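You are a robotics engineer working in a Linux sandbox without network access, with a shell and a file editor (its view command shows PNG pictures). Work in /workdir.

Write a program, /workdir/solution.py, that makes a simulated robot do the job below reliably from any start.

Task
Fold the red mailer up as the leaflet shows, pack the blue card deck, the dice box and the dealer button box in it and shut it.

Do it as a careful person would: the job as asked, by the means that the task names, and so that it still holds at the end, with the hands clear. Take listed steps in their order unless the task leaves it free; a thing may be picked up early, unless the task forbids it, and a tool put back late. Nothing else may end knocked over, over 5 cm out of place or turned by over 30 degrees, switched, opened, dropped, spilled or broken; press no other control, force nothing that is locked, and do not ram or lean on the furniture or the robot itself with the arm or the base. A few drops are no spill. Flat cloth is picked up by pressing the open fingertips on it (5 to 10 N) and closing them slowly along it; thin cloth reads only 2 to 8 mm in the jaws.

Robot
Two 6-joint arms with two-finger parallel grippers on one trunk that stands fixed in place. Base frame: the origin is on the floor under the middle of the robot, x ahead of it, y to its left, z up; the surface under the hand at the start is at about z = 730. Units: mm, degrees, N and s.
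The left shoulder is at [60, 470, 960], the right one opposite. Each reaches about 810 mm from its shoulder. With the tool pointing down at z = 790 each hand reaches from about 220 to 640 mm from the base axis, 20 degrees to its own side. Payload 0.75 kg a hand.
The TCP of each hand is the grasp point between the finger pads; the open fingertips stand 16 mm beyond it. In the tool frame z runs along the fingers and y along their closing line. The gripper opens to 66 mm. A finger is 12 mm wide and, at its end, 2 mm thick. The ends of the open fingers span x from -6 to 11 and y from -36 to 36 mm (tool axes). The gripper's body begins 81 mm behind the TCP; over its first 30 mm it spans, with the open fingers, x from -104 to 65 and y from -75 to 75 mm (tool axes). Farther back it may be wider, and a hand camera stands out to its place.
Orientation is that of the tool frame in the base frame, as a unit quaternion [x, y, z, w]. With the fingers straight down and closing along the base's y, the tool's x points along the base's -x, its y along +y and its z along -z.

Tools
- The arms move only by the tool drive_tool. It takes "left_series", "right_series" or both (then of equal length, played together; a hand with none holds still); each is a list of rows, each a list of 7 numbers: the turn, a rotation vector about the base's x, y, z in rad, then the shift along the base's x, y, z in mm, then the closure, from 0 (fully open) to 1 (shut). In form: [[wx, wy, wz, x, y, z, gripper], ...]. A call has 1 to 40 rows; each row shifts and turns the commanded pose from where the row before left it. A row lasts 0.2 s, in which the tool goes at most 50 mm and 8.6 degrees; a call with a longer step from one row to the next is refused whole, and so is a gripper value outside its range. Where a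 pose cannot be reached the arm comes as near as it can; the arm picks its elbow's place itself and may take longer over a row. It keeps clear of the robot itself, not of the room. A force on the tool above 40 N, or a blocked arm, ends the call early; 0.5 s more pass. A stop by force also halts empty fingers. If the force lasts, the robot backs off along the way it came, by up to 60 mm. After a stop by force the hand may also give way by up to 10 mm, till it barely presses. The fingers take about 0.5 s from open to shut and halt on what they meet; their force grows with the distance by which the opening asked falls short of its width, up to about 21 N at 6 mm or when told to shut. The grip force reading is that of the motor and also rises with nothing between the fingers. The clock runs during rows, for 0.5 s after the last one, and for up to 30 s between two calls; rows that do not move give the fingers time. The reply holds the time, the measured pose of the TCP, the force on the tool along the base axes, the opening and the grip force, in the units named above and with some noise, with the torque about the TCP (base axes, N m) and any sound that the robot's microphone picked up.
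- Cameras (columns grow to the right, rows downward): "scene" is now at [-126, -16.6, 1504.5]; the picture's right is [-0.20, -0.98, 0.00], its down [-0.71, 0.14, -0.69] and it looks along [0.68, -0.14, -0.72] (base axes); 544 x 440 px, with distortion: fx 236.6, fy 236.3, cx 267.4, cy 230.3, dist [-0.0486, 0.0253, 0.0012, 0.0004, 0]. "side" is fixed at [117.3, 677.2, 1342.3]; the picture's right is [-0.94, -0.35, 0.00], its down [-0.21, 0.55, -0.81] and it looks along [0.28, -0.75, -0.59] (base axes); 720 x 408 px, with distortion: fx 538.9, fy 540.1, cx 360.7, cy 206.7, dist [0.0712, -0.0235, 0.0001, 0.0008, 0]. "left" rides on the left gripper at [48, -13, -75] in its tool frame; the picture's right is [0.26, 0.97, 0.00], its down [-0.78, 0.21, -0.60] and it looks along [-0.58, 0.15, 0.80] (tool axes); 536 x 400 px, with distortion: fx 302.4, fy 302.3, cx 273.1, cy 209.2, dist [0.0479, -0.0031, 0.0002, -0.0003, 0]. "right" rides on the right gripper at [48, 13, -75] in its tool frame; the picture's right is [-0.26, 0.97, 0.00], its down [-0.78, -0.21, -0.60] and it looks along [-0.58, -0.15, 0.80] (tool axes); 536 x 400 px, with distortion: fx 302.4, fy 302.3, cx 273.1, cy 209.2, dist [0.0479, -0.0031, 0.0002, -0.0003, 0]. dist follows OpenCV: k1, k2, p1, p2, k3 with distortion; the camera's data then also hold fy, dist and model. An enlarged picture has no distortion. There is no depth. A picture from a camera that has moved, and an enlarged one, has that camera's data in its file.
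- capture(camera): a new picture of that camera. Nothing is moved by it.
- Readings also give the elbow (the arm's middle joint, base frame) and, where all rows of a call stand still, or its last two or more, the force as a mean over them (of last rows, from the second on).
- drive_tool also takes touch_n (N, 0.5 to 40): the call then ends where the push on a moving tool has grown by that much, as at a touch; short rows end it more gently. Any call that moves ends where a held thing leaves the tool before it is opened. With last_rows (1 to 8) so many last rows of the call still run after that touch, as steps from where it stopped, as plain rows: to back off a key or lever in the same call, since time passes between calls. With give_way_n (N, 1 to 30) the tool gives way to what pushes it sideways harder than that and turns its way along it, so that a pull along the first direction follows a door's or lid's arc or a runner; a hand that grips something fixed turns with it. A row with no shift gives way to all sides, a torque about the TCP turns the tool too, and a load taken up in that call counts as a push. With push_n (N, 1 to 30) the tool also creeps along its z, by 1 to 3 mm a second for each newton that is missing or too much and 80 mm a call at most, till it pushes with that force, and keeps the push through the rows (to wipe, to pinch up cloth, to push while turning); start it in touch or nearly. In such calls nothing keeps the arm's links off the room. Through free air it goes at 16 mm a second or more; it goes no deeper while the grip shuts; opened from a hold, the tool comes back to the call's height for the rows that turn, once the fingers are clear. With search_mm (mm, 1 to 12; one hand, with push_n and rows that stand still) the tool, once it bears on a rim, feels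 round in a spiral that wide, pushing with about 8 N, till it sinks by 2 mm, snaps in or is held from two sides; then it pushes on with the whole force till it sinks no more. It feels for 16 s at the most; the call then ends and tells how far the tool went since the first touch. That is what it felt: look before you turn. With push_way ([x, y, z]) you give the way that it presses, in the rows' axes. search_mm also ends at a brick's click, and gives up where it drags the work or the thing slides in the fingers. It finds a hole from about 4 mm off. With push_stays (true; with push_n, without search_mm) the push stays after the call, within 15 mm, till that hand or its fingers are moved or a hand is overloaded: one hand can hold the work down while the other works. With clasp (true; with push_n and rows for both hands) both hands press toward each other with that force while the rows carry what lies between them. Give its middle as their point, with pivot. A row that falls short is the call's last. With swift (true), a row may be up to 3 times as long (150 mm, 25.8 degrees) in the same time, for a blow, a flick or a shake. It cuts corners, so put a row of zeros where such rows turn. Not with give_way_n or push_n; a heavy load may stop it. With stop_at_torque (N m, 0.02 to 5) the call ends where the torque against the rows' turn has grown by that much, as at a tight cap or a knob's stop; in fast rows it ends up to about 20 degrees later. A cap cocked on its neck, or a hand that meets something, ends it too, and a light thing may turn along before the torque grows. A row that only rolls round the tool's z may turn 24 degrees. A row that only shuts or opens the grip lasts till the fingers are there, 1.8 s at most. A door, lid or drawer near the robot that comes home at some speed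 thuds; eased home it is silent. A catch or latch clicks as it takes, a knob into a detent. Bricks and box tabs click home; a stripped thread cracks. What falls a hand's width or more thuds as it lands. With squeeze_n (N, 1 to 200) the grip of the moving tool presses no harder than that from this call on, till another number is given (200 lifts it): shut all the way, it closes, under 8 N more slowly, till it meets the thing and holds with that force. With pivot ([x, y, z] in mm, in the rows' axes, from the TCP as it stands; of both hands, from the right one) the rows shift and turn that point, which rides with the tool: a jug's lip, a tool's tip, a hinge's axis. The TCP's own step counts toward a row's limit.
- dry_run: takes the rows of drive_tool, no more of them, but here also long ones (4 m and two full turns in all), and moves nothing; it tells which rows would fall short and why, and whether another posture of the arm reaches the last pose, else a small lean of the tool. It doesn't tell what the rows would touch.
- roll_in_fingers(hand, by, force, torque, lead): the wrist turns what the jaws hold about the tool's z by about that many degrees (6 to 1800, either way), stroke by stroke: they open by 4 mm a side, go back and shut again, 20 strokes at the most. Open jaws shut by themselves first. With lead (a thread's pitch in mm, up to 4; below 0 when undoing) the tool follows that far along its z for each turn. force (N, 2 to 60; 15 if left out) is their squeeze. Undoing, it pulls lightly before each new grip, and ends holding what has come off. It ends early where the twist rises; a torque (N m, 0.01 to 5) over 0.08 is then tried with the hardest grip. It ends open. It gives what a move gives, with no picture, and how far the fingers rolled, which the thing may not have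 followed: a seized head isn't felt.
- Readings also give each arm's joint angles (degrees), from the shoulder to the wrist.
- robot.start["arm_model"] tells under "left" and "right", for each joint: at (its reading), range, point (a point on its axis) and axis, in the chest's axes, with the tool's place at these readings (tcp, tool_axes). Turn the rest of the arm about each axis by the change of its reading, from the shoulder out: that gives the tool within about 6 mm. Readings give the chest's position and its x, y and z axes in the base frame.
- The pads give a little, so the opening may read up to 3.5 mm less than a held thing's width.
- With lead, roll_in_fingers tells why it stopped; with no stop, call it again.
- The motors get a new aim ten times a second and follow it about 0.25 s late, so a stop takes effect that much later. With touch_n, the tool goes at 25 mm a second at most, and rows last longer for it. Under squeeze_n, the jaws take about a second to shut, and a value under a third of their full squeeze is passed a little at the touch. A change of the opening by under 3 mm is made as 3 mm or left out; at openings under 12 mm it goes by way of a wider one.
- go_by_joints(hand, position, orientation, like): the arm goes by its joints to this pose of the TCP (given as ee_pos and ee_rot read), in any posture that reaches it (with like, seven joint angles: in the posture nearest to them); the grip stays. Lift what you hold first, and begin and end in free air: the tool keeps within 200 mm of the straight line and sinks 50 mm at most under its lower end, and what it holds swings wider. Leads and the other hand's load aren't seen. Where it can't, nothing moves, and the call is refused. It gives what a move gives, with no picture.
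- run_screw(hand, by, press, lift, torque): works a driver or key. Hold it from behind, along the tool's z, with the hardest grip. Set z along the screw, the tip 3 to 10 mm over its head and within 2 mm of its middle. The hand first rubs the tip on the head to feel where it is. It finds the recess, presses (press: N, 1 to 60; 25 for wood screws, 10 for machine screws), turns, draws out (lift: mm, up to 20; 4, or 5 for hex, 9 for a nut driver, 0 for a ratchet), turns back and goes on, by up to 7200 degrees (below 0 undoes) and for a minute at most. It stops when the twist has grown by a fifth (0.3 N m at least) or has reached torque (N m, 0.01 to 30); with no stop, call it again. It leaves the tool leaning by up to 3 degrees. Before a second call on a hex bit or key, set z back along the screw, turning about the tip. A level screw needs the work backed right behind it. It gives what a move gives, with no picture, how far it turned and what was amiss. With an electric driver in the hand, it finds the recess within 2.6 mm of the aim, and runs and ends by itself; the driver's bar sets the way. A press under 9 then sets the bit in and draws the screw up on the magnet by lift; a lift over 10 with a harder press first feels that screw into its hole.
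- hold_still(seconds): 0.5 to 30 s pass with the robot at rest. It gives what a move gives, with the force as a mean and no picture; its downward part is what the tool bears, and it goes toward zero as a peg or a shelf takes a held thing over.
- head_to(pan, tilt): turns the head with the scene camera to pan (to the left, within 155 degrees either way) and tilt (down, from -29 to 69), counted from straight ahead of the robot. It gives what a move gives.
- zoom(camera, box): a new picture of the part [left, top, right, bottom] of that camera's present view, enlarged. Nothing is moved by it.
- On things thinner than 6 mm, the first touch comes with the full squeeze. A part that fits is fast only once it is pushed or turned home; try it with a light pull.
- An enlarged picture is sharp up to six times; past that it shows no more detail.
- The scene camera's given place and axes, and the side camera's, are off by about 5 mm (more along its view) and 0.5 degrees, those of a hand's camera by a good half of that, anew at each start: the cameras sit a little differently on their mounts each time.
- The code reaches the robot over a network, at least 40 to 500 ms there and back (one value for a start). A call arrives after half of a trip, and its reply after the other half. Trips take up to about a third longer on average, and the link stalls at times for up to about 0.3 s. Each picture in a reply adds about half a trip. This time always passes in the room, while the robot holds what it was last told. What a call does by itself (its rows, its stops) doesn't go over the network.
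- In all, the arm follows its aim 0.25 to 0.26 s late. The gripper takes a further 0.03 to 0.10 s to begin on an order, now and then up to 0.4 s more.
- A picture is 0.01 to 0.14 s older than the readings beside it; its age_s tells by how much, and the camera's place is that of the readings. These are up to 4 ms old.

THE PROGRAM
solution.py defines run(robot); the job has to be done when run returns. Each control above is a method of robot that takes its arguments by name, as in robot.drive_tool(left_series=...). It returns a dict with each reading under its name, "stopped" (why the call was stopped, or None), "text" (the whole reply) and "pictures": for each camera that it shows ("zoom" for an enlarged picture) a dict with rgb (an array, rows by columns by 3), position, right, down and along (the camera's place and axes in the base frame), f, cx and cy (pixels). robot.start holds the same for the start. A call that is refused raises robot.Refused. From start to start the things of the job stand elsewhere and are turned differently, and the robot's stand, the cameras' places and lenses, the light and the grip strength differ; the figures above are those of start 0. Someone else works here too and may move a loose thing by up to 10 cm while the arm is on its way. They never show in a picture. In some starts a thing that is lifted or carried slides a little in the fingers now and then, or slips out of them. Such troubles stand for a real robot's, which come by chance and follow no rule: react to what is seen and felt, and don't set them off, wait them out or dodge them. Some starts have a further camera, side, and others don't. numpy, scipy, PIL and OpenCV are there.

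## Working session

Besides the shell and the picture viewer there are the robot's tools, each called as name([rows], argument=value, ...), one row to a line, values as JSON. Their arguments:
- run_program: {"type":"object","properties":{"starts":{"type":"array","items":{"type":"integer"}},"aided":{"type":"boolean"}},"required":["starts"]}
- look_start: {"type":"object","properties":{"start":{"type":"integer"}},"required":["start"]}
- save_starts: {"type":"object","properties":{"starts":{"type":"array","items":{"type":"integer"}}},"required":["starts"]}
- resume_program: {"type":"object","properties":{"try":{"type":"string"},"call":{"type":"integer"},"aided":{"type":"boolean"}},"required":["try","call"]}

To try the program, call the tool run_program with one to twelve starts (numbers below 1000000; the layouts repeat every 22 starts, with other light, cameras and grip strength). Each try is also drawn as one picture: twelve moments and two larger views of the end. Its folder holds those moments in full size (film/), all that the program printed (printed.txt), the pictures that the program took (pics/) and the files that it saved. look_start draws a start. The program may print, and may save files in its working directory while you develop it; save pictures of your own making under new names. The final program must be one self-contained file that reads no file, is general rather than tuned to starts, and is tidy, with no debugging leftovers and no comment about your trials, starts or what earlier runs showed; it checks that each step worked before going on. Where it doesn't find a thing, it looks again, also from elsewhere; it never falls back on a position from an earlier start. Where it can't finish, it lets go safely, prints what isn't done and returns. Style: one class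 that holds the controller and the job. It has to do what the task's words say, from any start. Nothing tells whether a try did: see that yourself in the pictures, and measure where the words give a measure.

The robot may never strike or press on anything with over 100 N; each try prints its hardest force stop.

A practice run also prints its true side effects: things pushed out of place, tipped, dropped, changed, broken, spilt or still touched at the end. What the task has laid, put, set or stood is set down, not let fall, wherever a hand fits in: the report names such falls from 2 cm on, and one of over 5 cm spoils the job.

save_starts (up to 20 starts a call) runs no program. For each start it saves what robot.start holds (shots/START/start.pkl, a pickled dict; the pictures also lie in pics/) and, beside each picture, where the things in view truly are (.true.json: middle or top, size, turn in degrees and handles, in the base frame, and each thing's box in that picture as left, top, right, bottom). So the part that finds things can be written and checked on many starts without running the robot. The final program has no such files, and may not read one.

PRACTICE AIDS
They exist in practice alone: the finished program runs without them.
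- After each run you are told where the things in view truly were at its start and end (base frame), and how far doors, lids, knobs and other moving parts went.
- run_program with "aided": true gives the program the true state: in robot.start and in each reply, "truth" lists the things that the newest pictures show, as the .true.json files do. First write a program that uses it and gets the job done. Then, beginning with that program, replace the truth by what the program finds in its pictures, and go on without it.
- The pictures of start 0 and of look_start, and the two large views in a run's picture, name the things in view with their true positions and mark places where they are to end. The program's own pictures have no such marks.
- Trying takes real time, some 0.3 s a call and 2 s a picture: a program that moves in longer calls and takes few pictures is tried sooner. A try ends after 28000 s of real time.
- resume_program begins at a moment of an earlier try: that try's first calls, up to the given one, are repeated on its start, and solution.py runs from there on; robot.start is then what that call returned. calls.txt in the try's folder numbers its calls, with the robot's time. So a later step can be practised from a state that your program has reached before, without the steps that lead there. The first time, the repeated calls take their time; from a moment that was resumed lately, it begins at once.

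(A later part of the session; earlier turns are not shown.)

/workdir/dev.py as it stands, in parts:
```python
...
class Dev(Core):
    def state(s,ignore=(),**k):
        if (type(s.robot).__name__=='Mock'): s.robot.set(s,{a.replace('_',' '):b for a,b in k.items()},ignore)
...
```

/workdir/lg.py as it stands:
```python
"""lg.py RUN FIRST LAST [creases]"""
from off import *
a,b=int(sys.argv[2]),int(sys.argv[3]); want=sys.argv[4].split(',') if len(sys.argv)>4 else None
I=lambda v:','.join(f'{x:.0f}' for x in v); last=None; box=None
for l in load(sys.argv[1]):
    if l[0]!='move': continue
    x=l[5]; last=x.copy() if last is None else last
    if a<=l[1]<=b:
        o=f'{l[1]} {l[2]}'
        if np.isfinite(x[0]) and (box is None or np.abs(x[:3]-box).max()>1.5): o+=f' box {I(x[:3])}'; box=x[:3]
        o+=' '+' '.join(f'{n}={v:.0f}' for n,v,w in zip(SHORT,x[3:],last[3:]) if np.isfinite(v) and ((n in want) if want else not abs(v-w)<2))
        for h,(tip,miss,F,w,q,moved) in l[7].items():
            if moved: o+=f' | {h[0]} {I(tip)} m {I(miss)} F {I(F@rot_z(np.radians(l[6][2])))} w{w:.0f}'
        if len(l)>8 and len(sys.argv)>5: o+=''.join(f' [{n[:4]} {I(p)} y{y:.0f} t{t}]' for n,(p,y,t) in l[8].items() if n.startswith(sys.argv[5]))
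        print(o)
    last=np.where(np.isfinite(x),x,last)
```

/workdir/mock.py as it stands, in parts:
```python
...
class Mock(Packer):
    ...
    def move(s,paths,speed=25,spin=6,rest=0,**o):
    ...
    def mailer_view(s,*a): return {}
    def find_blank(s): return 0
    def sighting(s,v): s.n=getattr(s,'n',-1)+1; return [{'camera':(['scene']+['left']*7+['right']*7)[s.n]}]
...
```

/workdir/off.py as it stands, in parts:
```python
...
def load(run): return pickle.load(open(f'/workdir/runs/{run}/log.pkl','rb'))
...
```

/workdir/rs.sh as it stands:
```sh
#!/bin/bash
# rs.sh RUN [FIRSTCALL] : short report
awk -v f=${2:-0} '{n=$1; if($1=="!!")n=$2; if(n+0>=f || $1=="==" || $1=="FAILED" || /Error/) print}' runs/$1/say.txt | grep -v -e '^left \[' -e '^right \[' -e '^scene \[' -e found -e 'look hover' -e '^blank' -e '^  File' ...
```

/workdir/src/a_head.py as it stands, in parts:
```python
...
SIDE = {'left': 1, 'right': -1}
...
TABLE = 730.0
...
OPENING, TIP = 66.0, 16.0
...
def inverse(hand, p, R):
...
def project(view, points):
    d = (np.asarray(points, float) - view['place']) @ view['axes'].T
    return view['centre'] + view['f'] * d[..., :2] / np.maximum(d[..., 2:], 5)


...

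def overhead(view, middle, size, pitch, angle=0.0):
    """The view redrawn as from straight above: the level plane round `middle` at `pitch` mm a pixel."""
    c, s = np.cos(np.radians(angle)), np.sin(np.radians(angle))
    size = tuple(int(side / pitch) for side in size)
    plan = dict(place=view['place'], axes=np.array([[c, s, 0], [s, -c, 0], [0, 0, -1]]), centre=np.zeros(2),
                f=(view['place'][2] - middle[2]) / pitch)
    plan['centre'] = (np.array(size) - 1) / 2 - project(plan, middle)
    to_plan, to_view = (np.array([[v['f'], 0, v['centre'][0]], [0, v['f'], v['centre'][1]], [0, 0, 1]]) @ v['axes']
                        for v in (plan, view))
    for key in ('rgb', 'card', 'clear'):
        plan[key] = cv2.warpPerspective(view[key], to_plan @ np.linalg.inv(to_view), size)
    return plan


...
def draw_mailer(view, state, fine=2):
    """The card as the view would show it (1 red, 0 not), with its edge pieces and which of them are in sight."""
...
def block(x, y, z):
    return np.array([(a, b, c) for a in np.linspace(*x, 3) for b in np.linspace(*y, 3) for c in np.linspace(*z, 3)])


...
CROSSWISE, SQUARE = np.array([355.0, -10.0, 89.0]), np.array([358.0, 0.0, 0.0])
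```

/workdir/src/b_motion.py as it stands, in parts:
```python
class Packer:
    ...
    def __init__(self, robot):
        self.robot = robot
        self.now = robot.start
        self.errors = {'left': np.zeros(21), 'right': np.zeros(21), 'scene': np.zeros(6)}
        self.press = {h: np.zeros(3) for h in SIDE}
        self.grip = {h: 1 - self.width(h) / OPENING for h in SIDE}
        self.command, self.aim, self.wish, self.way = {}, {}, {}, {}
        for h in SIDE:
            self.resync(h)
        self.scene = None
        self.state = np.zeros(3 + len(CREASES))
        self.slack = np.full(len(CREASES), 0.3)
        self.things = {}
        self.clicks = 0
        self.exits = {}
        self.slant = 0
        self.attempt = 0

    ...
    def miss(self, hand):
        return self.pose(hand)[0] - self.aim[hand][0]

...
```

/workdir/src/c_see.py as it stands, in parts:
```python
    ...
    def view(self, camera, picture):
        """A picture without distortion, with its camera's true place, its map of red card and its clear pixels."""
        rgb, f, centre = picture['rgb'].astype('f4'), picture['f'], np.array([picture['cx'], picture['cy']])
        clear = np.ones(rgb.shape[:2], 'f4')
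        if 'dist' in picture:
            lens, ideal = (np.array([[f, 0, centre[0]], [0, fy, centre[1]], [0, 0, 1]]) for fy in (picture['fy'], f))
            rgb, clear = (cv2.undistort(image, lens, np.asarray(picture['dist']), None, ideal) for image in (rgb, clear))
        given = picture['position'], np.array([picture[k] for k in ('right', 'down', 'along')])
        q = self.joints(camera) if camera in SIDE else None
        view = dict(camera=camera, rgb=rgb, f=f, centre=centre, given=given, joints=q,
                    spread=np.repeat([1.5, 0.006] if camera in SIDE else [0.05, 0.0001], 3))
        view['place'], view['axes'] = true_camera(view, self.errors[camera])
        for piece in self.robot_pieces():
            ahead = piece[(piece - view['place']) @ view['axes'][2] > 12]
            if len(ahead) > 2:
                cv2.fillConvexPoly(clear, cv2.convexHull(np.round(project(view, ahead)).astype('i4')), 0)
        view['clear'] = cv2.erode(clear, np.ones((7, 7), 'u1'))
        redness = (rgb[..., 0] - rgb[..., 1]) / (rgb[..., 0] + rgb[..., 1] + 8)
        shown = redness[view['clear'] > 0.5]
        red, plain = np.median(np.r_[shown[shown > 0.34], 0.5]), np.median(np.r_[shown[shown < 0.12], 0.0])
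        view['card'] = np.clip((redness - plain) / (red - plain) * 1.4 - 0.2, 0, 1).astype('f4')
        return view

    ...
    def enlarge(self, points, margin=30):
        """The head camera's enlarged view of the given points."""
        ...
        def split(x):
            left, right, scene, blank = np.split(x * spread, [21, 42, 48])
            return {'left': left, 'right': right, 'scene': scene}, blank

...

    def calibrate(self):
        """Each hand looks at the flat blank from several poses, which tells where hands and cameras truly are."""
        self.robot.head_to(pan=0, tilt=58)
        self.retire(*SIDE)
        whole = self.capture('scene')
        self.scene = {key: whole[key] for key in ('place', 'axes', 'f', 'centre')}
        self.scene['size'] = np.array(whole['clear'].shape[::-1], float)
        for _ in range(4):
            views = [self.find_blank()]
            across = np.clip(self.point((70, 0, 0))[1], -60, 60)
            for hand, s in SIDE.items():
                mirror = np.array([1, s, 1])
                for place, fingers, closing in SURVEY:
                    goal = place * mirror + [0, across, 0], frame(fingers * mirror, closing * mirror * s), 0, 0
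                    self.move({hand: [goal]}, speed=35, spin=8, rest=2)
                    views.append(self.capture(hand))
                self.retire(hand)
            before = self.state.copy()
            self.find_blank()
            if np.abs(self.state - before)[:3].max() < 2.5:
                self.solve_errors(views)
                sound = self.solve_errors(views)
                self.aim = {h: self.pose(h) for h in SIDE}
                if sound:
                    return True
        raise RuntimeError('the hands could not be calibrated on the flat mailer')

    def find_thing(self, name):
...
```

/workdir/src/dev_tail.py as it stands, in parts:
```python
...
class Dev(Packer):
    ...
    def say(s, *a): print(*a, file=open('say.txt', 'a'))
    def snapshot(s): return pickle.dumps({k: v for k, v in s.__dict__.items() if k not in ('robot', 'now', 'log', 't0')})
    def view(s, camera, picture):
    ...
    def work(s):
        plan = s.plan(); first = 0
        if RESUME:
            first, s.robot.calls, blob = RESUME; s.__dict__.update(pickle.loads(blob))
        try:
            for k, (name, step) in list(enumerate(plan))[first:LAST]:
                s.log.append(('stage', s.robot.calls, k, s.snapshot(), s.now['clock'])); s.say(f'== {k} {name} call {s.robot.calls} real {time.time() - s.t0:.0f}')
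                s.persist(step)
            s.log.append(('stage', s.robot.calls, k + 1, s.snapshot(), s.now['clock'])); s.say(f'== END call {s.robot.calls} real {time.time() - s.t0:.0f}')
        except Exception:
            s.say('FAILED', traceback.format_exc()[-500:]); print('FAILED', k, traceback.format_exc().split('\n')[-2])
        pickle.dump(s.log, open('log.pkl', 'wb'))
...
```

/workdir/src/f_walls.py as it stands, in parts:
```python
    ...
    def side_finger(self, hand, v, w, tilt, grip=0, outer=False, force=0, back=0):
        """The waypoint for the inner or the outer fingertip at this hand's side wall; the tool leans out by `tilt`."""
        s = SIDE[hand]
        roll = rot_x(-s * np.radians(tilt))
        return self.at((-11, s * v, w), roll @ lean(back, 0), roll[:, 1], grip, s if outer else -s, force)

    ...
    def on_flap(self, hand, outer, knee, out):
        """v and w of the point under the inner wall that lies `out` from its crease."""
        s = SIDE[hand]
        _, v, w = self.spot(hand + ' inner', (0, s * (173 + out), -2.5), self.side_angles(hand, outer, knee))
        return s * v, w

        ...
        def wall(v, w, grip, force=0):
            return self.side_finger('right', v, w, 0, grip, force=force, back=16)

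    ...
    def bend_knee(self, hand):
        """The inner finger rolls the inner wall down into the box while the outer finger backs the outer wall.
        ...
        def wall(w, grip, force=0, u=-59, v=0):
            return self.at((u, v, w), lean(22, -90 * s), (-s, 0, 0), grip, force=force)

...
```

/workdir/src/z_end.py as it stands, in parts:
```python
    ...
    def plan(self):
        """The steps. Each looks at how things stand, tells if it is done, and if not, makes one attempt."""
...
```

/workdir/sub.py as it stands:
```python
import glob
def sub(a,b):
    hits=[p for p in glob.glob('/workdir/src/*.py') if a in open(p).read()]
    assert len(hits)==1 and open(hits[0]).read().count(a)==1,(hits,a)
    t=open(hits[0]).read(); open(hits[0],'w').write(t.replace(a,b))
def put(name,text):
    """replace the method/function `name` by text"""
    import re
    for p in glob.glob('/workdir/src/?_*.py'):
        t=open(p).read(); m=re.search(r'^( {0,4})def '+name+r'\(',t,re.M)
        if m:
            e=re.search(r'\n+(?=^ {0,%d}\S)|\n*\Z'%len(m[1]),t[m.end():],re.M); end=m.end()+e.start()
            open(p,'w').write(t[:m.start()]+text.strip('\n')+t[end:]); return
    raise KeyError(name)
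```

```bash
cd /workdir && cat > /tmp/q5.py <<'E'
import sys; sys.argv=['x']
exec(open('/workdir/mock.py').read().split("if __name__")[0])
j=Mock(6); j.state[:3]=SQUARE
for x in (345,358,372):
  j.state[0]=x
  print('x',x)
  for back in (-10,0,5,10,16,25,32,40):
    print(back,[int(np.degrees(inverse('left',*j.side_finger('left',80,70,t,0.6,back=back)[:2])[4])) for t in (0,10,15,20,25,30,35,40,50,60)])
E
python /tmp/q5.py; git -C /workdir status 2>/dev/null | head -2; grep -n "def bend_knee" -A22 old/src_057/f_walls.py
```

```text
x 345
-10 [66, 55, 51, 47, 44, 42, 41, 41, 46, 54]
0 [57, 45, 39, 34, 30, 28, 27, 29, 37, 48]
5 [52, 40, 33, 28, 24, 21, 21, 23, 34, 47]
10 [49, 35, 28, 22, 17, 14, 14, 19, 32, 46]
16 [45, 31, 24, 17, 10, 5, 8, 15, 31, 47]
25 [42, 28, 21, 15, 9, 7, 12, 19, 34, 50]
32 [41, 30, 24, 20, 17, 17, 21, 26, 39, 53]
40 [44, 35, 31, 29, 28, 29, 31, 35, 45, 58]
x 358
-10 [68, 57, 52, 48, 45, 43, 42, 43, 47, 54]
0 [58, 46, 40, 35, 32, 29, 29, 30, 37, 48]
5 [53, 41, 35, 29, 25, 22, 22, 24, 34, 47]
10 [49, 36, 29, 23, 18, 15, 15, 19, 32, 46]
16 [45, 31, 24, 17, 11, 6, 9, 15, 31, 46]
25 [42, 28, 21, 14, 8, 6, 11, 18, 33, 49]
32 [41, 29, 24, 19, 16, 16, 19, 25, 38, 52]
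40 [43, 34, 30, 28, 27, 27, 30, 34, 44, 56]
x 372
-10 [69, 59, 54, 50, 47, 45, 44, 44, 48, 55]
0 [59, 47, 42, 37, 33, 31, 30, 31, 38, 48]
5 [54, 42, 36, 31, 26, 24, 23, 25, 34, 46]
10 [50, 37, 30, 25, 20, 17, 17, 20, 31, 45]
16 [46, 32, 25, 18, 12, 8, 10, 15, 30, 45]
25 [42, 28, 21, 14, 7, 4, 10, 17, 32, 47]
32 [41, 29, 23, 18, 15, 15, 18, 23, 36, 51]
40 [42, 33, 29, 27, 26, 26, 29, 33, 43, 55]
71:    def bend_knee(self, hand):
72-        """The inner finger rolls the inner wall down into the box while the outer finger backs the outer wall."""
73-        def roll(knee, out, tilt, back=16, firm=False):
74-            v, w = self.on_flap(hand, 90, knee, out)
75-            grip = max(0, 1 - (100.5 - v) / np.cos(np.radians(tilt)) / OPENING)
76-            force = np.array([0, -2 * SIDE[hand], -130 / (out + 5) * np.sin(np.radians(knee))]) * firm
77-            return self.side_finger(hand, v, w, tilt, grip, force=force, back=back)
78-
79-        self.exits[hand] = [self.side_finger(hand, 80, 130, 10, 0.3, back=10)]
80-        self.move({hand: [self.side_finger(hand, 225, 100, 62)]}, speed=20)
81-        self.move({hand: [self.side_finger(hand, *self.on_flap(hand, *key), 61)
82-                          for key in ((40, 15, 32), (55, 20, 29), (72, 25, 27), (90, 30, 25))]}, speed=12)
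83-        self.move({hand: [roll(45, 27, 54, 0), roll(60, 29, 47, 1), roll(75, 32, 38, 3), roll(90, 35, 28, 7),
84-                          roll(105, 39, 19, 12), roll(118, 42, 11)]}, speed=4)
85-        self.move({hand: [roll(100, 42, 11), roll(90, 30, 11), roll(90, 18, 11)]}, speed=4)
86-        self.move({hand: [roll(*key, firm=True) for key in ((105, 19, 10), (120, 21, 8), (135, 24, 4), (150, 27, 0))]},
87-                  speed=3)
88-
89-    def latch_side(self, hand):
90-        """Pinches the doubled wall shut, then strokes it down till its tabs click into the floor, and presses it home."""
91-        def inner(v, w, grip, force=0, tilt=-2):
92-            return self.side_finger(hand, v, w, tilt, grip, force=force, back=16)
93-
```

```bash
cd /workdir && grep -n "def bend_knee" -A24 solution.py; for r in 058_start2 058_start7 058_start6; do echo $r; python lg.py $r 0 999 LO,LT,LI | grep -n "bend_knee" | sed -n 5,10p | cut -c1-150; done; python lg.py 058_start12 0 999 RO,RT,RI,B,F,RFE,RBE | grep -e raise_side -e bend_knee -e hold_lid | head -20 | cut -c1-170
```

```text
1262:    def bend_knee(self, hand):
1263-        """The inner finger rolls the inner wall down into the box while the outer finger backs the outer wall."""
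1264-        def roll(knee, out, tilt, back=16, room=0, firm=False):
1265-            v, w = self.on_flap(hand, 90, knee, out)
1266-            grip = max(0, 1 - (100.5 + room - v) / np.cos(np.radians(tilt)) / OPENING)
1267-            force = np.array([0, -2 * SIDE[hand], -130 / (out + 5) * np.sin(np.radians(knee))]) * firm
1268-            return self.side_finger(hand, v, w, tilt, grip, force=force, back=back)
1269-
1270-        self.exits[hand] = [self.side_finger(hand, 80, 130, 10, 0.3, back=10)]
1271-        self.move({hand: [self.side_finger(hand, 225, 100, 62)]}, speed=20)
1272-        self.move({hand: [self.side_finger(hand, *self.on_flap(hand, *key), 61)
1273-                          for key in ((40, 15, 32), (55, 20, 29), (72, 25, 27), (90, 30, 25))]}, speed=12)
1274-        self.move({hand: [roll(45, 27, 54, 0), roll(60, 29, 47, 1), roll(75, 32, 38, 3), roll(90, 35, 28, 7),
1275-                          roll(105, 39, 19, 12), roll(118, 42, 11)]}, speed=4)
1276-        for room in (4, 8, 6):
1277-            self.move({hand: [roll(100, 42, 11), roll(90, 30, 11, room=room), roll(90, 18, 11, room=room)]}, speed=4)
1278-            self.move({hand: [roll(knee, out, tilt, room=room * part, firm=True) for knee, out, tilt, part in
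1279-                              ((105, 19, 10, 1), (120, 21, 8, 1), (135, 24, 4, 0.5), (150, 27, 0, 0))]}, speed=3)
1280-            if self.miss(hand)[2] < 13:
1281-                return
1282-        raise InterruptedError
1283-
1284-    def latch_side(self, hand):
1285-        """Pinches the doubled wall shut, then strokes it down till its tabs click into the floor, and presses it home."""
1286-        def inner(v, w, grip, force=0, tilt=-2):
058_start2
207:268 bend_knee  | r -13,-87,50 m -2,1,3 F -6,-10,9 w24
255:323 bend_knee LO=36 LT=1 LI=18 | l -15,242,72 m -4,1,1 F -4,2,5 w66
256:324 bend_knee LO=89 LT=3 LI=21 | l -13,105,71 m -2,2,0 F -5,5,4 w66
257:325 bend_knee LO=90 LT=74 LI=38 | l -12,76,53 m -1,-1,3 F -4,7,4 w47
258:326 bend_knee LO=85 LT=58 LI=28 | l -12,89,76 m -1,-1,2 F 5,-8,-3 w30
259:327 bend_knee box 362,3,1 LO=90 LT=70 LI=32 | l -12,83,69 m 0,0,0 F 3,-6,2 w25
058_start7
204:273 bend_knee  | r -8,-86,49 m 3,2,3 F -3,-7,6 w23
247:323 bend_knee LO=39 LT=1 LI=15 | l -12,241,72 m -1,0,1 F -4,3,4 w66
248:324 bend_knee LO=90 LT=5 LI=19 | l -11,104,72 m 0,1,1 F -5,5,4 w66
249:325 bend_knee LO=90 LT=76 LI=32 | l -8,79,53 m 3,2,3 F -3,9,5 w47
250:326 bend_knee LO=86 LT=59 LI=22 | l -11,89,77 m -0,-1,3 F 5,-8,-3 w30
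251:327 bend_knee LO=90 LT=76 LI=16 | l -11,84,70 m 0,-4,23 F -13,20,30 w26
058_start6
185:246 bend_knee  | r -11,-86,47 m -0,2,0 F -3,-8,5 w25
234:303 bend_knee LO=38 LT=1 LI=16 | l -13,240,71 m -1,-0,-0 F -4,1,4 w66
235:304 bend_knee LO=90 LT=4 LI=19 | l -11,104,69 m -0,1,-1 F -5,6,4 w66
236:305 bend_knee LO=90 LT=78 LI=34 | l -11,76,52 m 0,-1,2 F -4,7,4 w47
237:306 bend_knee LO=87 LT=62 LI=24 | l -12,89,74 m -0,-1,1 F 5,-8,-3 w30
238:307 bend_knee LO=90 LT=100 LI=37 | l -12,85,51 m -1,-3,4 F -5,9,8 w26
243 raise_side F=86 B=55 RFE=85 RBE=81 RO=0 RT=-1 RI=14 | r -9,-236,65 m 2,1,1 F 2,1,3 w66
244 raise_side F=86 B=55 RFE=85 RBE=81 RO=0 RT=-1 RI=14 | r -8,-232,34 m 3,1,0 F -4,-0,5 w66
245 raise_side F=86 B=55 RFE=85 RBE=81 RO=0 RT=-1 RI=14 | r -12,-233,32 m -1,-1,-1 F 2,3,1 w66
246 raise_side F=86 B=55 RFE=85 RBE=81 RO=1 RT=1 RI=16 | r -8,-200,34 m 3,-2,1 F -5,-4,4 w66
247 raise_side F=85 B=55 RFE=85 RBE=81 RO=45 RT=2 RI=18 | r -11,-155,124 m 0,1,2 F 1,1,4 w66
248 raise_side F=85 B=55 RFE=85 RBE=81 RO=37 RT=1 RI=16 | r -10,-244,110 m 1,0,1 F 1,1,4 w66
252 hold_lid RFE=85 RBE=81 RO=37 RT=1 RI=16 | l 136,174,96 m -1,-1,-0 F -7,2,4 w66
253 hold_lid B=55 RFE=85 RO=37 RT=1 RI=16 | l 137,72,98 m 1,-0,2 F -8,4,5 w66
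254 hold_lid B=56 RFE=85 RO=37 RT=1 RI=16 | l 138,71,98 m 2,-1,1 F -5,3,4 w2
255 hold_lid box 360,5,0 B=89 RO=32 RT=1 RI=16 | l 64,74,125 m 5,2,1 F 3,0,14 w2
257 bend_knee B=89 RO=32 RT=1 RI=16 | r -10,-242,73 m 1,-1,2 F -4,-1,5 w66
258 bend_knee B=88 RFE=85 RBE=87 RO=63 RT=-1 RI=14 | r -10,-105,73 m 1,-2,3 F -4,-7,4 w66
259 bend_knee F=84 B=88 RFE=90 RBE=90 RO=90 RT=1 RI=5 | r -3,-76,60 m 8,1,10 F -2,-8,8 w47
260 bend_knee F=84 RFE=89 RBE=89 RO=84 RT=1 RI=4 | r -10,-90,74 m 1,-1,1 F 4,7,-5 w30
261 bend_knee F=84 B=89 RFE=90 RBE=90 RO=90 RT=-0 RI=2 | r -10,-85,58 m 1,3,11 F -6,-11,13 w25
295 hold_lid F=86 RFE=85 RBE=81 RO=48 RT=1 RI=5 | l 118,177,107 m -3,2,-0 F -6,3,5 w66
296 hold_lid F=86 B=66 RFE=85 RO=48 RT=1 RI=5 | l 117,73,106 m -3,1,-2 F -7,4,4 w66
297 hold_lid F=86 B=64 RFE=85 RO=48 RT=1 RI=4 | l 118,72,104 m -3,0,-3 F -4,2,4 w2
298 hold_lid box 350,4,0 F=86 B=88 RFE=85 RT=1 RI=4 | l 59,76,119 m 0,4,-5 F 2,2,11 w2
300 bend_knee B=88 RO=30 RT=-2 RI=-0 | r -10,-240,68 m 1,0,-3 F 2,1,4 w66
```

```bash
cd /workdir && python - <<'E'
from sub import *
put('bend_knee', '''    def bend_knee(self, hand):
        """The inner finger rolls the inner wall down into the box while the outer finger backs the outer wall.

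        A second push, close to the crease, bends the wall's top as well."""
        def roll(knee, out, tilt, firm=False):
            v, w = self.on_flap(hand, 90, knee, out)
            grip = max(0, 1 - (100.5 - v) / np.cos(np.radians(tilt)) / OPENING)
            force = np.array([0, -2 * SIDE[hand], -130 / (out + 5) * np.sin(np.radians(knee))]) * firm
            return self.side_finger(hand, v, w, tilt, grip, force=force, back=np.interp(tilt, [10, 30, 54], [16, 5, 0]))

        def push(outer, knee, out, grip):
            return self.side_finger(hand, *self.on_flap(hand, outer, knee, out), 61, grip)

        self.exits[hand] = [self.side_finger(hand, 80, 130, 10, 0.3, back=10)]
        self.move({hand: [self.side_finger(hand, 250, w, 62, 0.35) for w in (115, 60)]}, speed=20)
        self.move({hand: [push(*key) for key in ((32, 12, 28, 0.35), (42, 15, 30, 0.35), (55, 20, 29, 0.2),
                                                 (72, 25, 27, 0), (90, 30, 25, 0))]}, speed=12)
        self.move({hand: [roll(*key) for key in ((45, 27, 54), (60, 29, 47), (75, 32, 38), (90, 35, 28), (105, 39, 21),
                                                 (118, 42, 16))]}, speed=4)
        self.move({hand: [roll(103, 40, 22), roll(92, 29, 29), roll(92, 18, 32)]}, speed=4, spin=3)
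        self.move({hand: [roll(*key, firm=True) for key in ((107, 19, 29), (121, 21, 22), (135, 24, 13), (150, 27, 3))]},
                  speed=3, spin=3)
        if self.miss(hand)[2] > 15:
            raise InterruptedError
''')
E
python mock.py 6 9 11 | grep -e bend_knee -e ==; ./rs.sh 058_start9 400 | head -40
```

```text
== 9 the right wall [358.   0.   0.] t 412
  bend_knee:1277 r[32,33,123,107,51,-63] r:cam-right inner=5 r:rail-right inner=2
  bend_knee:1279 r[54,29,106,-3,25,59] r:rail-right inner=-1 r:d405-right wing=2
  bend_knee:1281 r[45,25,113,54,23,-1] r:rail-right inner=-1 r:d405-right wing=2
  bend_knee:1282 r[58,32,99,-19,39,73] r:rail-right inner=-1 r:d405-right wing=3
== 10 the left wall [358.   0.   0.] t 568
  bend_knee:1277 l[32,33,123,107,51,-63] l:cam-left inner=5 l:rail-left inner=2
  bend_knee:1279 l[54,29,106,-3,25,59] l:rail-left inner=-1 l:d405-left wing=3
  bend_knee:1281 l[45,25,113,54,23,-1] l:rail-left inner=-1 l:d405-left wing=2
  bend_knee:1282 l[58,32,99,-19,39,73] l:rail-left inner=-1 l:d405-left wing=3
== end [358.   0.   0.] t 689
== 0 finding the mailer call 0 real 0
== 1 setting the blue card deck aside call 37 real 62
== 2 setting the dice box aside call 54 real 123
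== 3 setting the dealer button box aside call 68 real 147
== 4 turning the blank call 83 real 169
== 5 the front wall call 108 real 205
== 6 the back wall call 141 real 240
== 7 turning the mailer back call 175 real 289
== 8 the ears call 185 real 301
== 9 the right wall call 220 real 361
== 10 the left wall call 274 real 446
== 11 packing the blue card deck call 316 real 525
== 12 packing the dice box call 361 real 576
== 13 packing the dealer button box call 386 real 602
405 ahead 0.0
 411 t915 pack [0.78] [367.6 -3.3 0.5] err [-2.4 0.7 0.5] F=89 B=89 LID=-9 TK=-15 LFE=90 LBE=90 LO=90 LT=87(-7) LI=93(+8) RFE=90 RBE=90 RW=1 RO=90 RT=87(-6) RI=93(+7)
412 in box dealer button box [4.2 -1.1 -1.5] (array([6.7, 26.3, 29. ]), 179.0, 0)
== 14 the wings and the tuck flap call 412 real 626
 413 t915 fold_flaps [0.78] [367.4 -3.4 0.5] err [-2.6 0.6 0.5] F=89 B=89 LID=-9 TK=-14 LFE=90 LBE=90 LO=90 LT=87(-7) LI=93(+8) RFE=90 RBE=90 RW=1 RO=90 RT=87(-6) RI=93(+7)
 424 t950 fold_flaps [0.83] [370.4 -3.3 0.8] err [-2.6 0.7 0.8] F=89 B=89 LID=-8 TK=58 LFE=90 LBE=90 LO=90 LT=87(-7) LI=93(+8) RFE=90 RBE=90 RO=90 RT=87(-6) RI=93(+7)
 432 t984 fold_flaps [0.72] [371. -3.6 0.4] err [-2. 1.4 0.4] F=89 B=89 LID=-9 TK=8 LFE=90 LBE=90 LO=90 LT=87(-7) LI=93(+8) RFE=90 RBE=90 RW=92 RO=90 RT=87(-6) RI=93(+7)
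 443 t1019 fold_flaps [0.86] [370.5 -4.1 0.5] err [-2.5 0.9 0.5] F=89 B=89 LID=-7 TK=61 LFE=90 LBE=90 LO=90 LT=87(-7) LI=93(+8) RFE=90 RBE=90 RW=92 RO=90 RT=87(-6) RI=93(+6)
 446 t1030 fold_flaps [0.72] [370.8 -4.1 0.5] err [-2.2 0.9 0.5] F=89 B=89 LID=-7 LFE=90 LBE=90 LO=90 LT=87(-7) LI=93(+8) RFE=90 RBE=90 RW=92 RO=90 RT=87(-6) RI=93(+6)
 457 t1064 fold_flaps [0.85] [370. -4.2 0.5] err [-2. 0.8 0.5] F=89 B=89 LID=-6 TK=63 LFE=90 LBE=90 LO=90 LT=87(-7) LI=93(+8) RFE=90 RBE=90 RW=92 RO=90 RT=87(-6) RI=93(+6)
 460 t1075 fold_flaps [0.83] [370. -4.3 0.4] err [-2. 0.7 0.4] F=89 B=89 LID=-6 TK=63 LFE=90 LBE=90 LO=90 LT=87(-7) LI=93(+8) RFE=90 RBE=90 RW=93 RO=90 RT=87(-6) RI=93(+6)
 472 t1120 fold_flaps [0.71] [371. -4.1 0.5] err [-2. 0.9 0.5] F=89 B=89 LID=-7 TK=2 LFE=90 LBE=90 LW=95 LO=90 LT=87(-7) LI=93(+7) RFE=90 RBE=90 RW=92 RO=90 RT=87(-5) RI=93(+6)
 483 t1154 fold_flaps [0.84] [371.9 -4.4 0.5] err [-2.1 0.6 0.5] F=89 B=89 LID=-6 TK=64 LFE=90 LBE=90 LW=95 LO=90 LT=87(-7) LI=93(+7) RFE=90 RBE=90 RW=93 RO=90 RT=87(-5) RI=93(+6)
 486 t1165 fold_flaps [0.7] [371.8 -4.3 0.6] err [-2.2 0.7 0.6] F=89 B=89 LID=-7 TK=4 LFE=90 LBE=90 LW=95 LO=90 LT=87(-7) LI=93(+7) RFE=90 RBE=90 RW=92 RO=90 RT=87(-5) RI=93(+6)
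 497 t1200 fold_flaps [0.84] [374.9 -4.6 0.6] err [-2.1 1.4 0.6] F=89 B=89 LID=-6 TK=65 LFE=90 LBE=90 LW=95 LO=90 LT=87(-6) LI=93(+7) RFE=90 RBE=90 RW=93 RO=90 RT=87(-5) RI=93(+6)
 500 t1211 fold_flaps [0.69] [374.9 -4.6 0.6] err [-2.1 1.4 0.6] F=89 B=89 LID=-5 TK=-5 LFE=90 LBE=90 LW=95 LO=90 LT=87(-6) LI=93(+7) RFE=90 RBE=90 RW=92 RO=90 RT=87(-5) RI=93(+6)
 516 t1246 fold_flaps [0.54, 0.53, 0.65, 0.63] [375.6 -4.9 0.8] err [-2.4 1.1 0.8] F=89 B=89 LID=-40 TK=52 LFE=90 LBE=90 LW=95 LO=90 LT=87(-6) LI=93(+7) RFE=90 RBE=90 RW=91 RO=90 RT=87(-5) RI=93(+6)
 520 t1260 fold_flaps [0.58, 0.58] [375.9 -5.1 0.7] err [-2.1 0.9 0.7] F=89 B=89 LID=-27 TK=36 LFE=90 LBE=90 LW=94 LO=90 LT=87(-6) LI=93(+7) RFE=90 RBE=90 RW=91 RO=90 RT=87(-5) RI=93(+6)
 533 t1296 fold_flaps [0.54, 0.56] [376.1 -5.4 0.8] err [-2.9 0.6 0.8] F=89 B=89 LID=-35 TK=47 LFE=90 LBE=90 LW=94 LO=90 LT=87(-6) LI=93(+7) RFE=90 RBE=90 RW=91 RO=90 RT=87(-5) RI=93(+6)
 537 t1308 fold_flaps [0.59, 0.58] [375.9 -5.5 0.6] err [-3.1 0.5 0.6] F=89 B=89 LID=-28 TK=37 LFE=90 LBE=90 LW=94 LO=90 LT=87(-6) LI=93(+7) RFE=90 RBE=90 RW=91 RO=90 RT=87(-5) RI=93(+6)
 550 t1343 fold_flaps [0.53, 0.55] [376.6 -6. 0.8] err [-2.4 1. 0.8] F=89 B=89 LID=-34 TK=47 LFE=90 LBE=90 LW=94 LO=90 LT=87(-6) LI=93(+7) RFE=90 RBE=90 RW=91 RO=90 RT=87(-5) RI=93(+6)
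 554 t1354 fold_flaps [0.57, 0.58] [376.9 -6. 0.7] err [-2.1 1. 0.7] F=89 B=89 LID=-26 TK=37 LFE=90 LBE=90 LW=94 LO=90 LT=87(-6) LI=93(+7) RFE=90 RBE=90 RW=91 RO=90 RT=87(-5) RI=93(+6)
 566 t1389 fold_flaps [0.55, 0.58] [376.9 -5.9 1. ] err [-3.1 1.1 1. ] F=90 B=89 LID=-34 TK=46 LFE=90 LBE=90 LW=94 LO=90 LT=87(-6) LI=93(+7) RFE=90 RBE=90 RW=90 RO=90 RT=87(-5) RI=93(+6)
FAILED Traceback (most recent call last):
 raise RuntimeError('no attempt worked')
RuntimeError: no attempt worked
```

```bash
cd /workdir && cat off.py; python lg.py 058_start9 412 475 TK,LID,RW,LW | cut -c1-140 | head -50; python off.py 058_start9 413 424 432 472
```

```text
"""Offline tools: replay of logged views."""
import glob,pickle,sys,time
RESUME=LAST=None
exec(compile(''.join(open(f).read() for f in sorted(glob.glob('/workdir/src/?_*.py')))+open('/workdir/src/dev_tail.py').read(),'solution.py','exec'))
def load(run): return pickle.load(open(f'/workdir/runs/{run}/log.pkl','rb'))
def job_at(l,errors=None):
    s=Packer.__new__(Packer); s.__dict__.update(pickle.loads(l[4])); s.now=l[5]
    if errors is not None: s.errors=errors
    return s
def view_of(l,errors=None):
    s=job_at(l,errors); return s,s.view(l[2],dict(l[3],rgb=cv2.imdecode(l[3]['rgb'],1)[...,::-1]))
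def views(run): return {l[1]:l for l in load(run) if l[0]=='view'}
def overlay(v,x=None,tag='',k=2):
    im=v['rgb'].clip(0,255).astype('u1')[...,::-1].copy(); im=cv2.resize(im,None,fx=k,fy=k,interpolation=cv2.INTER_CUBIC)
    c=cv2.resize((v['clear']>.5).astype('u1'),None,fx=k,fy=k,interpolation=cv2.INTER_NEAREST); cv2.drawContours(im,cv2.findContours(c,cv2.RETR_LIST,cv2.CHAIN_APPROX_NONE)[0],-1,(255,120,0),1)
    if x is not None:
        _,at,_,seen=draw_mailer(v,x); pc,tg,nm,_=match_edges(v,x,1,4); P=lambda p:tuple(np.round(np.clip(p,-9e3,9e3)*k+(k-1)/2).astype(int).tolist())
        for p in project(v,at[seen]): cv2.circle(im,P(p),1,(0,255,255),-1)
        for p in tg: cv2.circle(im,P(p),1,(0,255,0),-1)
    cv2.putText(im,str(tag),(8,28),0,1,(255,255,255),2)
    return im
def sheet(ims,cols=3,w=600):
    H=int(w*.82); out=np.zeros((H*((len(ims)+cols-1)//cols),w*cols,3),'u1')
    for i,im in enumerate(ims):
        im=cv2.resize(im,(w,min(H,int(im.shape[0]*w/im.shape[1]))),interpolation=cv2.INTER_AREA); out[i//cols*H:][:im.shape[0],i%cols*w:][:,:w]=im
    cv2.imwrite('/tmp/a.png',out)
if __name__=='__main__':
    V=views(sys.argv[1]); ims=[]
    for c in sys.argv[2:]:
        l=V[int(c)]; s,v=view_of(l); nxt=[m for m in load(sys.argv[1]) if m[0]=='move' and m[1]>int(c)]
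        ims.append(overlay(v,nxt[0][6] if nxt else s.state,c))
    sheet(ims,min(3,len(ims)),600 if len(ims)>2 else 800)
414 hold_front box 370,-4,0 LID=-9 | l -61,-0,106 m -2,-0,1 F -6,10,1 w30
416 hold_front  | l -56,-1,44 m 3,-1,2 F 1,-2,3 w30
417 hold_front box 373,-4,0  | l -56,-2,44 m 3,-2,3 F -2,3,23 w2
418 fold_tuck RW=0 | r 95,-110,218 m -2,-0,-1 F -9,-3,4 w53
419 fold_tuck TK=13 RW=0 | r 98,-63,218 m 1,-2,-0 F -9,-5,2 w53
420 fold_tuck TK=-12 RW=0 | r 100,-62,218 m 3,-1,-0 F -2,-2,1 w2
421 fold_tuck LID=-9 TK=61 RW=-2 | r 51,-62,206 m 0,-1,-1 F -2,1,-6 w2
422 release  | r 54,-202,205 m 4,-2,-2 F 9,2,-6 w33
423 retire  | r -67,-397,184 m 3,-0,-0 F 8,-0,1 w33
425 fold_wing RW=-2 | r 122,-130,105 m 2,-0,-1 F -8,-3,5 w66
426 fold_wing LID=-16 RW=143 | r 91,-64,117 m -2,-3,-1 F -10,-7,4 w66
427 fold_wing LID=-11 TK=57 RW=172 | r 66,-61,121 m -1,2,-3 F 9,6,-8 w6
428 release RW=92 | r 69,-201,124 m 2,-1,-1 F 7,2,-7 w66
429 retire  | r -75,-397,184 m 1,-1,-0 F 7,0,1 w66
430 release LID=-11 TK=57 LW=0 RW=92 | l -69,199,117 m 3,-1,2 F 6,-6,-3 w30
431 retire LW=0 RW=92 | l -62,405,184 m 3,1,0 F -1,-1,-6 w30
433 hold_front LID=-11 TK=57 RW=92 | l -56,-0,106 m 3,-0,1 F -5,9,1 w30
435 hold_front  | l -59,-1,43 m 0,-1,1 F 1,-1,3 w30
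436 hold_front  | l -59,-1,43 m -0,-1,2 F 1,3,25 w2
437 fold_tuck RW=92 | r 93,-110,220 m -1,-0,-0 F -9,-3,3 w53
438 fold_tuck TK=57 RW=92 | r 93,-61,220 m -0,-0,-0 F -8,-5,3 w53
439 fold_tuck TK=57 RW=92 | r 94,-61,220 m 1,0,0 F -9,-4,2 w0
440 fold_tuck LID=-9 TK=74 RW=92 | r 53,-64,208 m 2,-3,1 F -2,0,-5 w0
441 release  | r 53,-201,206 m 1,-1,-1 F 8,1,-5 w33
442 retire  | r -71,-398,185 m 2,-2,1 F 8,-2,1 w33
444 release LID=-8 TK=62 LW=0 RW=92 | l -69,200,114 m 0,-0,-1 F 6,-7,-3 w30
445 retire LW=0 RW=92 | l -66,404,182 m 1,-1,-2 F -1,-1,-7 w30
447 hold_front LID=-8 TK=62 RW=92 | l -60,1,105 m -1,1,0 F -5,9,0 w30
449 hold_front  | l -58,-3,43 m 1,-3,1 F 0,-2,3 w30
450 hold_front  | l -59,-2,41 m -0,-2,-0 F -5,7,21 w2
451 fold_tuck RW=92 | r 92,-110,221 m -1,-0,1 F -8,-4,4 w53
452 fold_tuck TK=62 RW=92 | r 94,-61,219 m 1,0,-1 F -10,-4,3 w53
453 fold_tuck TK=62 RW=92 | r 94,-61,219 m 1,0,-1 F -8,-4,2 w0
454 fold_tuck LID=-8 TK=75 RW=92 | r 49,-63,206 m 2,-2,-0 F -4,-1,-3 w0
455 release  | r 48,-201,207 m 2,-1,-0 F 7,2,-6 w33
456 retire  | r -71,-396,184 m 2,-0,0 F 7,0,-1 w33
458 release LID=-8 TK=64 LW=0 RW=92 | l -66,198,113 m 3,-2,-2 F 5,-7,-4 w30
459 retire LW=0 RW=92 | l -66,404,184 m 1,-1,-0 F -1,-1,-6 w30
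461 hold_front LID=-8 TK=64 RW=92 | r -58,-1,104 m 1,-1,-1 F -5,-8,1 w30
463 hold_front  | r -58,1,43 m 1,1,1 F 1,1,3 w30
464 hold_front  | r -58,1,42 m 1,1,1 F -2,-3,21 w2
465 fold_wing LW=0 | l 119,128,109 m 0,-2,1 F -8,3,6 w66
466 fold_wing LID=-16 TK=64 LW=142 | l 91,64,117 m 1,4,-2 F -10,6,4 w66
467 fold_wing LID=-9 LW=172 | l 64,61,121 m -2,-2,-3 F 8,-6,-9 w6
468 release  | l 68,201,121 m 2,1,-3 F 7,-2,-8 w66
469 retire  | l -64,406,183 m 2,1,-1 F 8,-1,1 w66
470 release LID=-10 TK=63 LW=94 RW=92 | r -69,-199,114 m 1,1,-1 F 6,6,-2 w30
471 retire LW=94 RW=92 | r -72,-395,181 m 1,-0,-3 F 1,1,-4 w30
473 hold_front LID=-10 TK=63 LW=94 RW=92 | l -58,1,104 m 1,1,-1 F -5,10,1 w30
475 hold_front  | l -57,1,44 m 2,1,2 F 2,-2,3 w30
```

View /tmp/a.png

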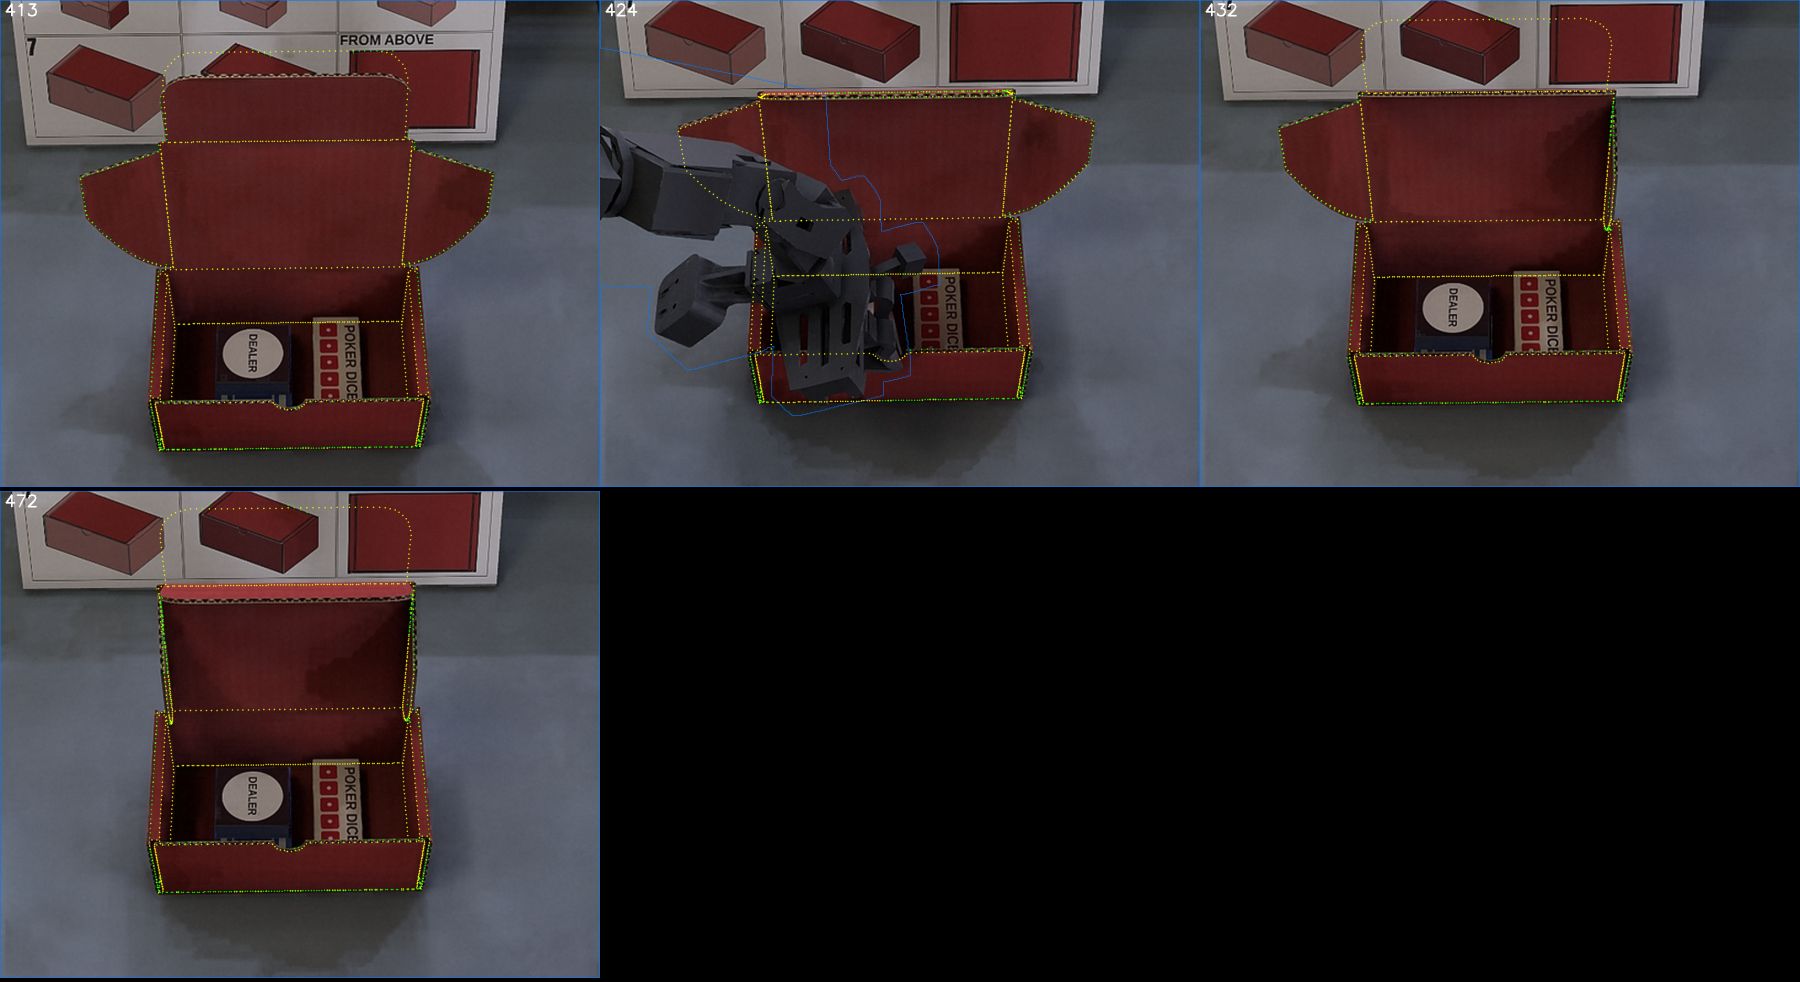

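```bash
cd /workdir && python - <<'E'
from sub import *
sub('''    to_plan, to_view = (np.array([[v['f'], 0, v['centre'][0]], [0, v['f'], v['centre'][1]], [0, 0, 1]]) @ v['axes']
                        for v in (plan, view))
    for key in ('rgb', 'card', 'clear'):
        plan[key] = cv2.warpPerspective(view[key], to_plan @ np.linalg.inv(to_view), size)
    return plan
''','''    return dict(plan, **{key: redraw(view[key], view, plan, size) for key in ('rgb', 'card', 'clear')})
''')
sub('''def overhead(view''','''def redraw(image, view, other, size):
    """An image of one view as another view from the same place shows it."""
    source, target = (np.array([[v['f'], 0, v['centre'][0]], [0, v['f'], v['centre'][1]], [0, 0, 1]]) @ v['axes']
                      for v in (view, other))
    return cv2.warpPerspective(image, target @ np.linalg.inv(source), size)


def overhead(view''')
sub('''        view['clear'] = cv2.erode(clear, np.ones((7, 7), 'u1'))
''','''        view['clear'] = cv2.erode(clear, np.ones((7, 7), 'u1'))
        if camera == 'scene' and self.leaflet:
            view['clear'] *= redraw(self.leaflet['card'], self.leaflet, view, clear.shape[::-1]) < 0.2
''')
sub('''        self.scene = None
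''','''        self.scene = self.leaflet = None
''')
sub('''                if sound:
                    return True
''','''                if sound:
                    self.note_leaflet()
                    return True
''')
sub('''    def calibrate(self):''','''    def note_leaflet(self):
        """Notes where the head camera sees the leaflet's red drawings, so as not to take them for card later."""
        view = self.enlarge(block((640, 680), (-280, 280), (TABLE + 20, TABLE + 240)), 0)
        blank = cv2.dilate(draw_mailer(view, self.state, 1)[0], np.ones((9, 9), 'u1'))
        red = (view['card'] > 0.3) * (blank == 0) * view['clear']
        red[max(0, int(project(view, (605, 0, TABLE))[1])):] = 0
        self.leaflet = dict(view, rgb=None, card=cv2.dilate(red, np.ones((3, 3), 'u1')))

    def calibrate(self):''')
E
sed -i 's/    def find_blank(s): return 0/    def find_blank(s): return 0\n    def note_leaflet(s): pass/' mock.py
sed -i "s/s=Packer.__new__(Packer); s.__dict__/s=Packer.__new__(Packer); s.leaflet=None; s.__dict__/" off.py
sed -i "s/if k not in ('robot', 'now', 'log', 't0')})/if k not in ('robot', 'now', 'log', 't0') and (full or k != 'leaflet')})/; s/def snapshot(s):/def snapshot(s, full=False):/; s/s.snapshot(), s.now\['clock'\])/s.snapshot(True), s.now['clock'])/" src/dev_tail.py; grep -n snapshot src/dev_tail.py | cut -c1-170
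python - <<'E'
import json,glob
for s in range(0,20):
    T={t['name']:t for f in glob.glob(f'/workdir/shots/{s}/pics/*.true.json') for t in json.load(open(f))['things']}
    print(s,[(n,[round(x) for x in t.get('centre',[])],t.get('size'),t.get('yaw')) for n,t in T.items() if 'leaf' in n])
E
```

```text
38:    def snapshot(s, full=False): return pickle.dumps({k: v for k, v in s.__dict__.items() if k not in ('robot', 'now', 'log', 't0') and (full or k != 'leaflet')})
40:        s.log.append(('view', s.robot.calls, camera, dict(picture, rgb=cv2.imencode('.png', picture['rgb'][..., ::-1])[1]), s.snapshot(), {k: v for k, v in s.now.items
81:                s.log.append(('stage', s.robot.calls, k, s.snapshot(True), s.now['clock'])); s.say(f'== {k} {name} call {s.robot.calls} real {time.time() - s.t0:.0f}')
83:            s.log.append(('stage', s.robot.calls, k + 1, s.snapshot(True), s.now['clock'])); s.say(f'== END call {s.robot.calls} real {time.time() - s.t0:.0f}')
0 []
1 []
2 []
3 []
4 []
5 []
6 []
7 []
8 []
9 []
10 []
11 []
12 []
13 []
14 []
15 []
16 []
17 []
18 []
19 []
```

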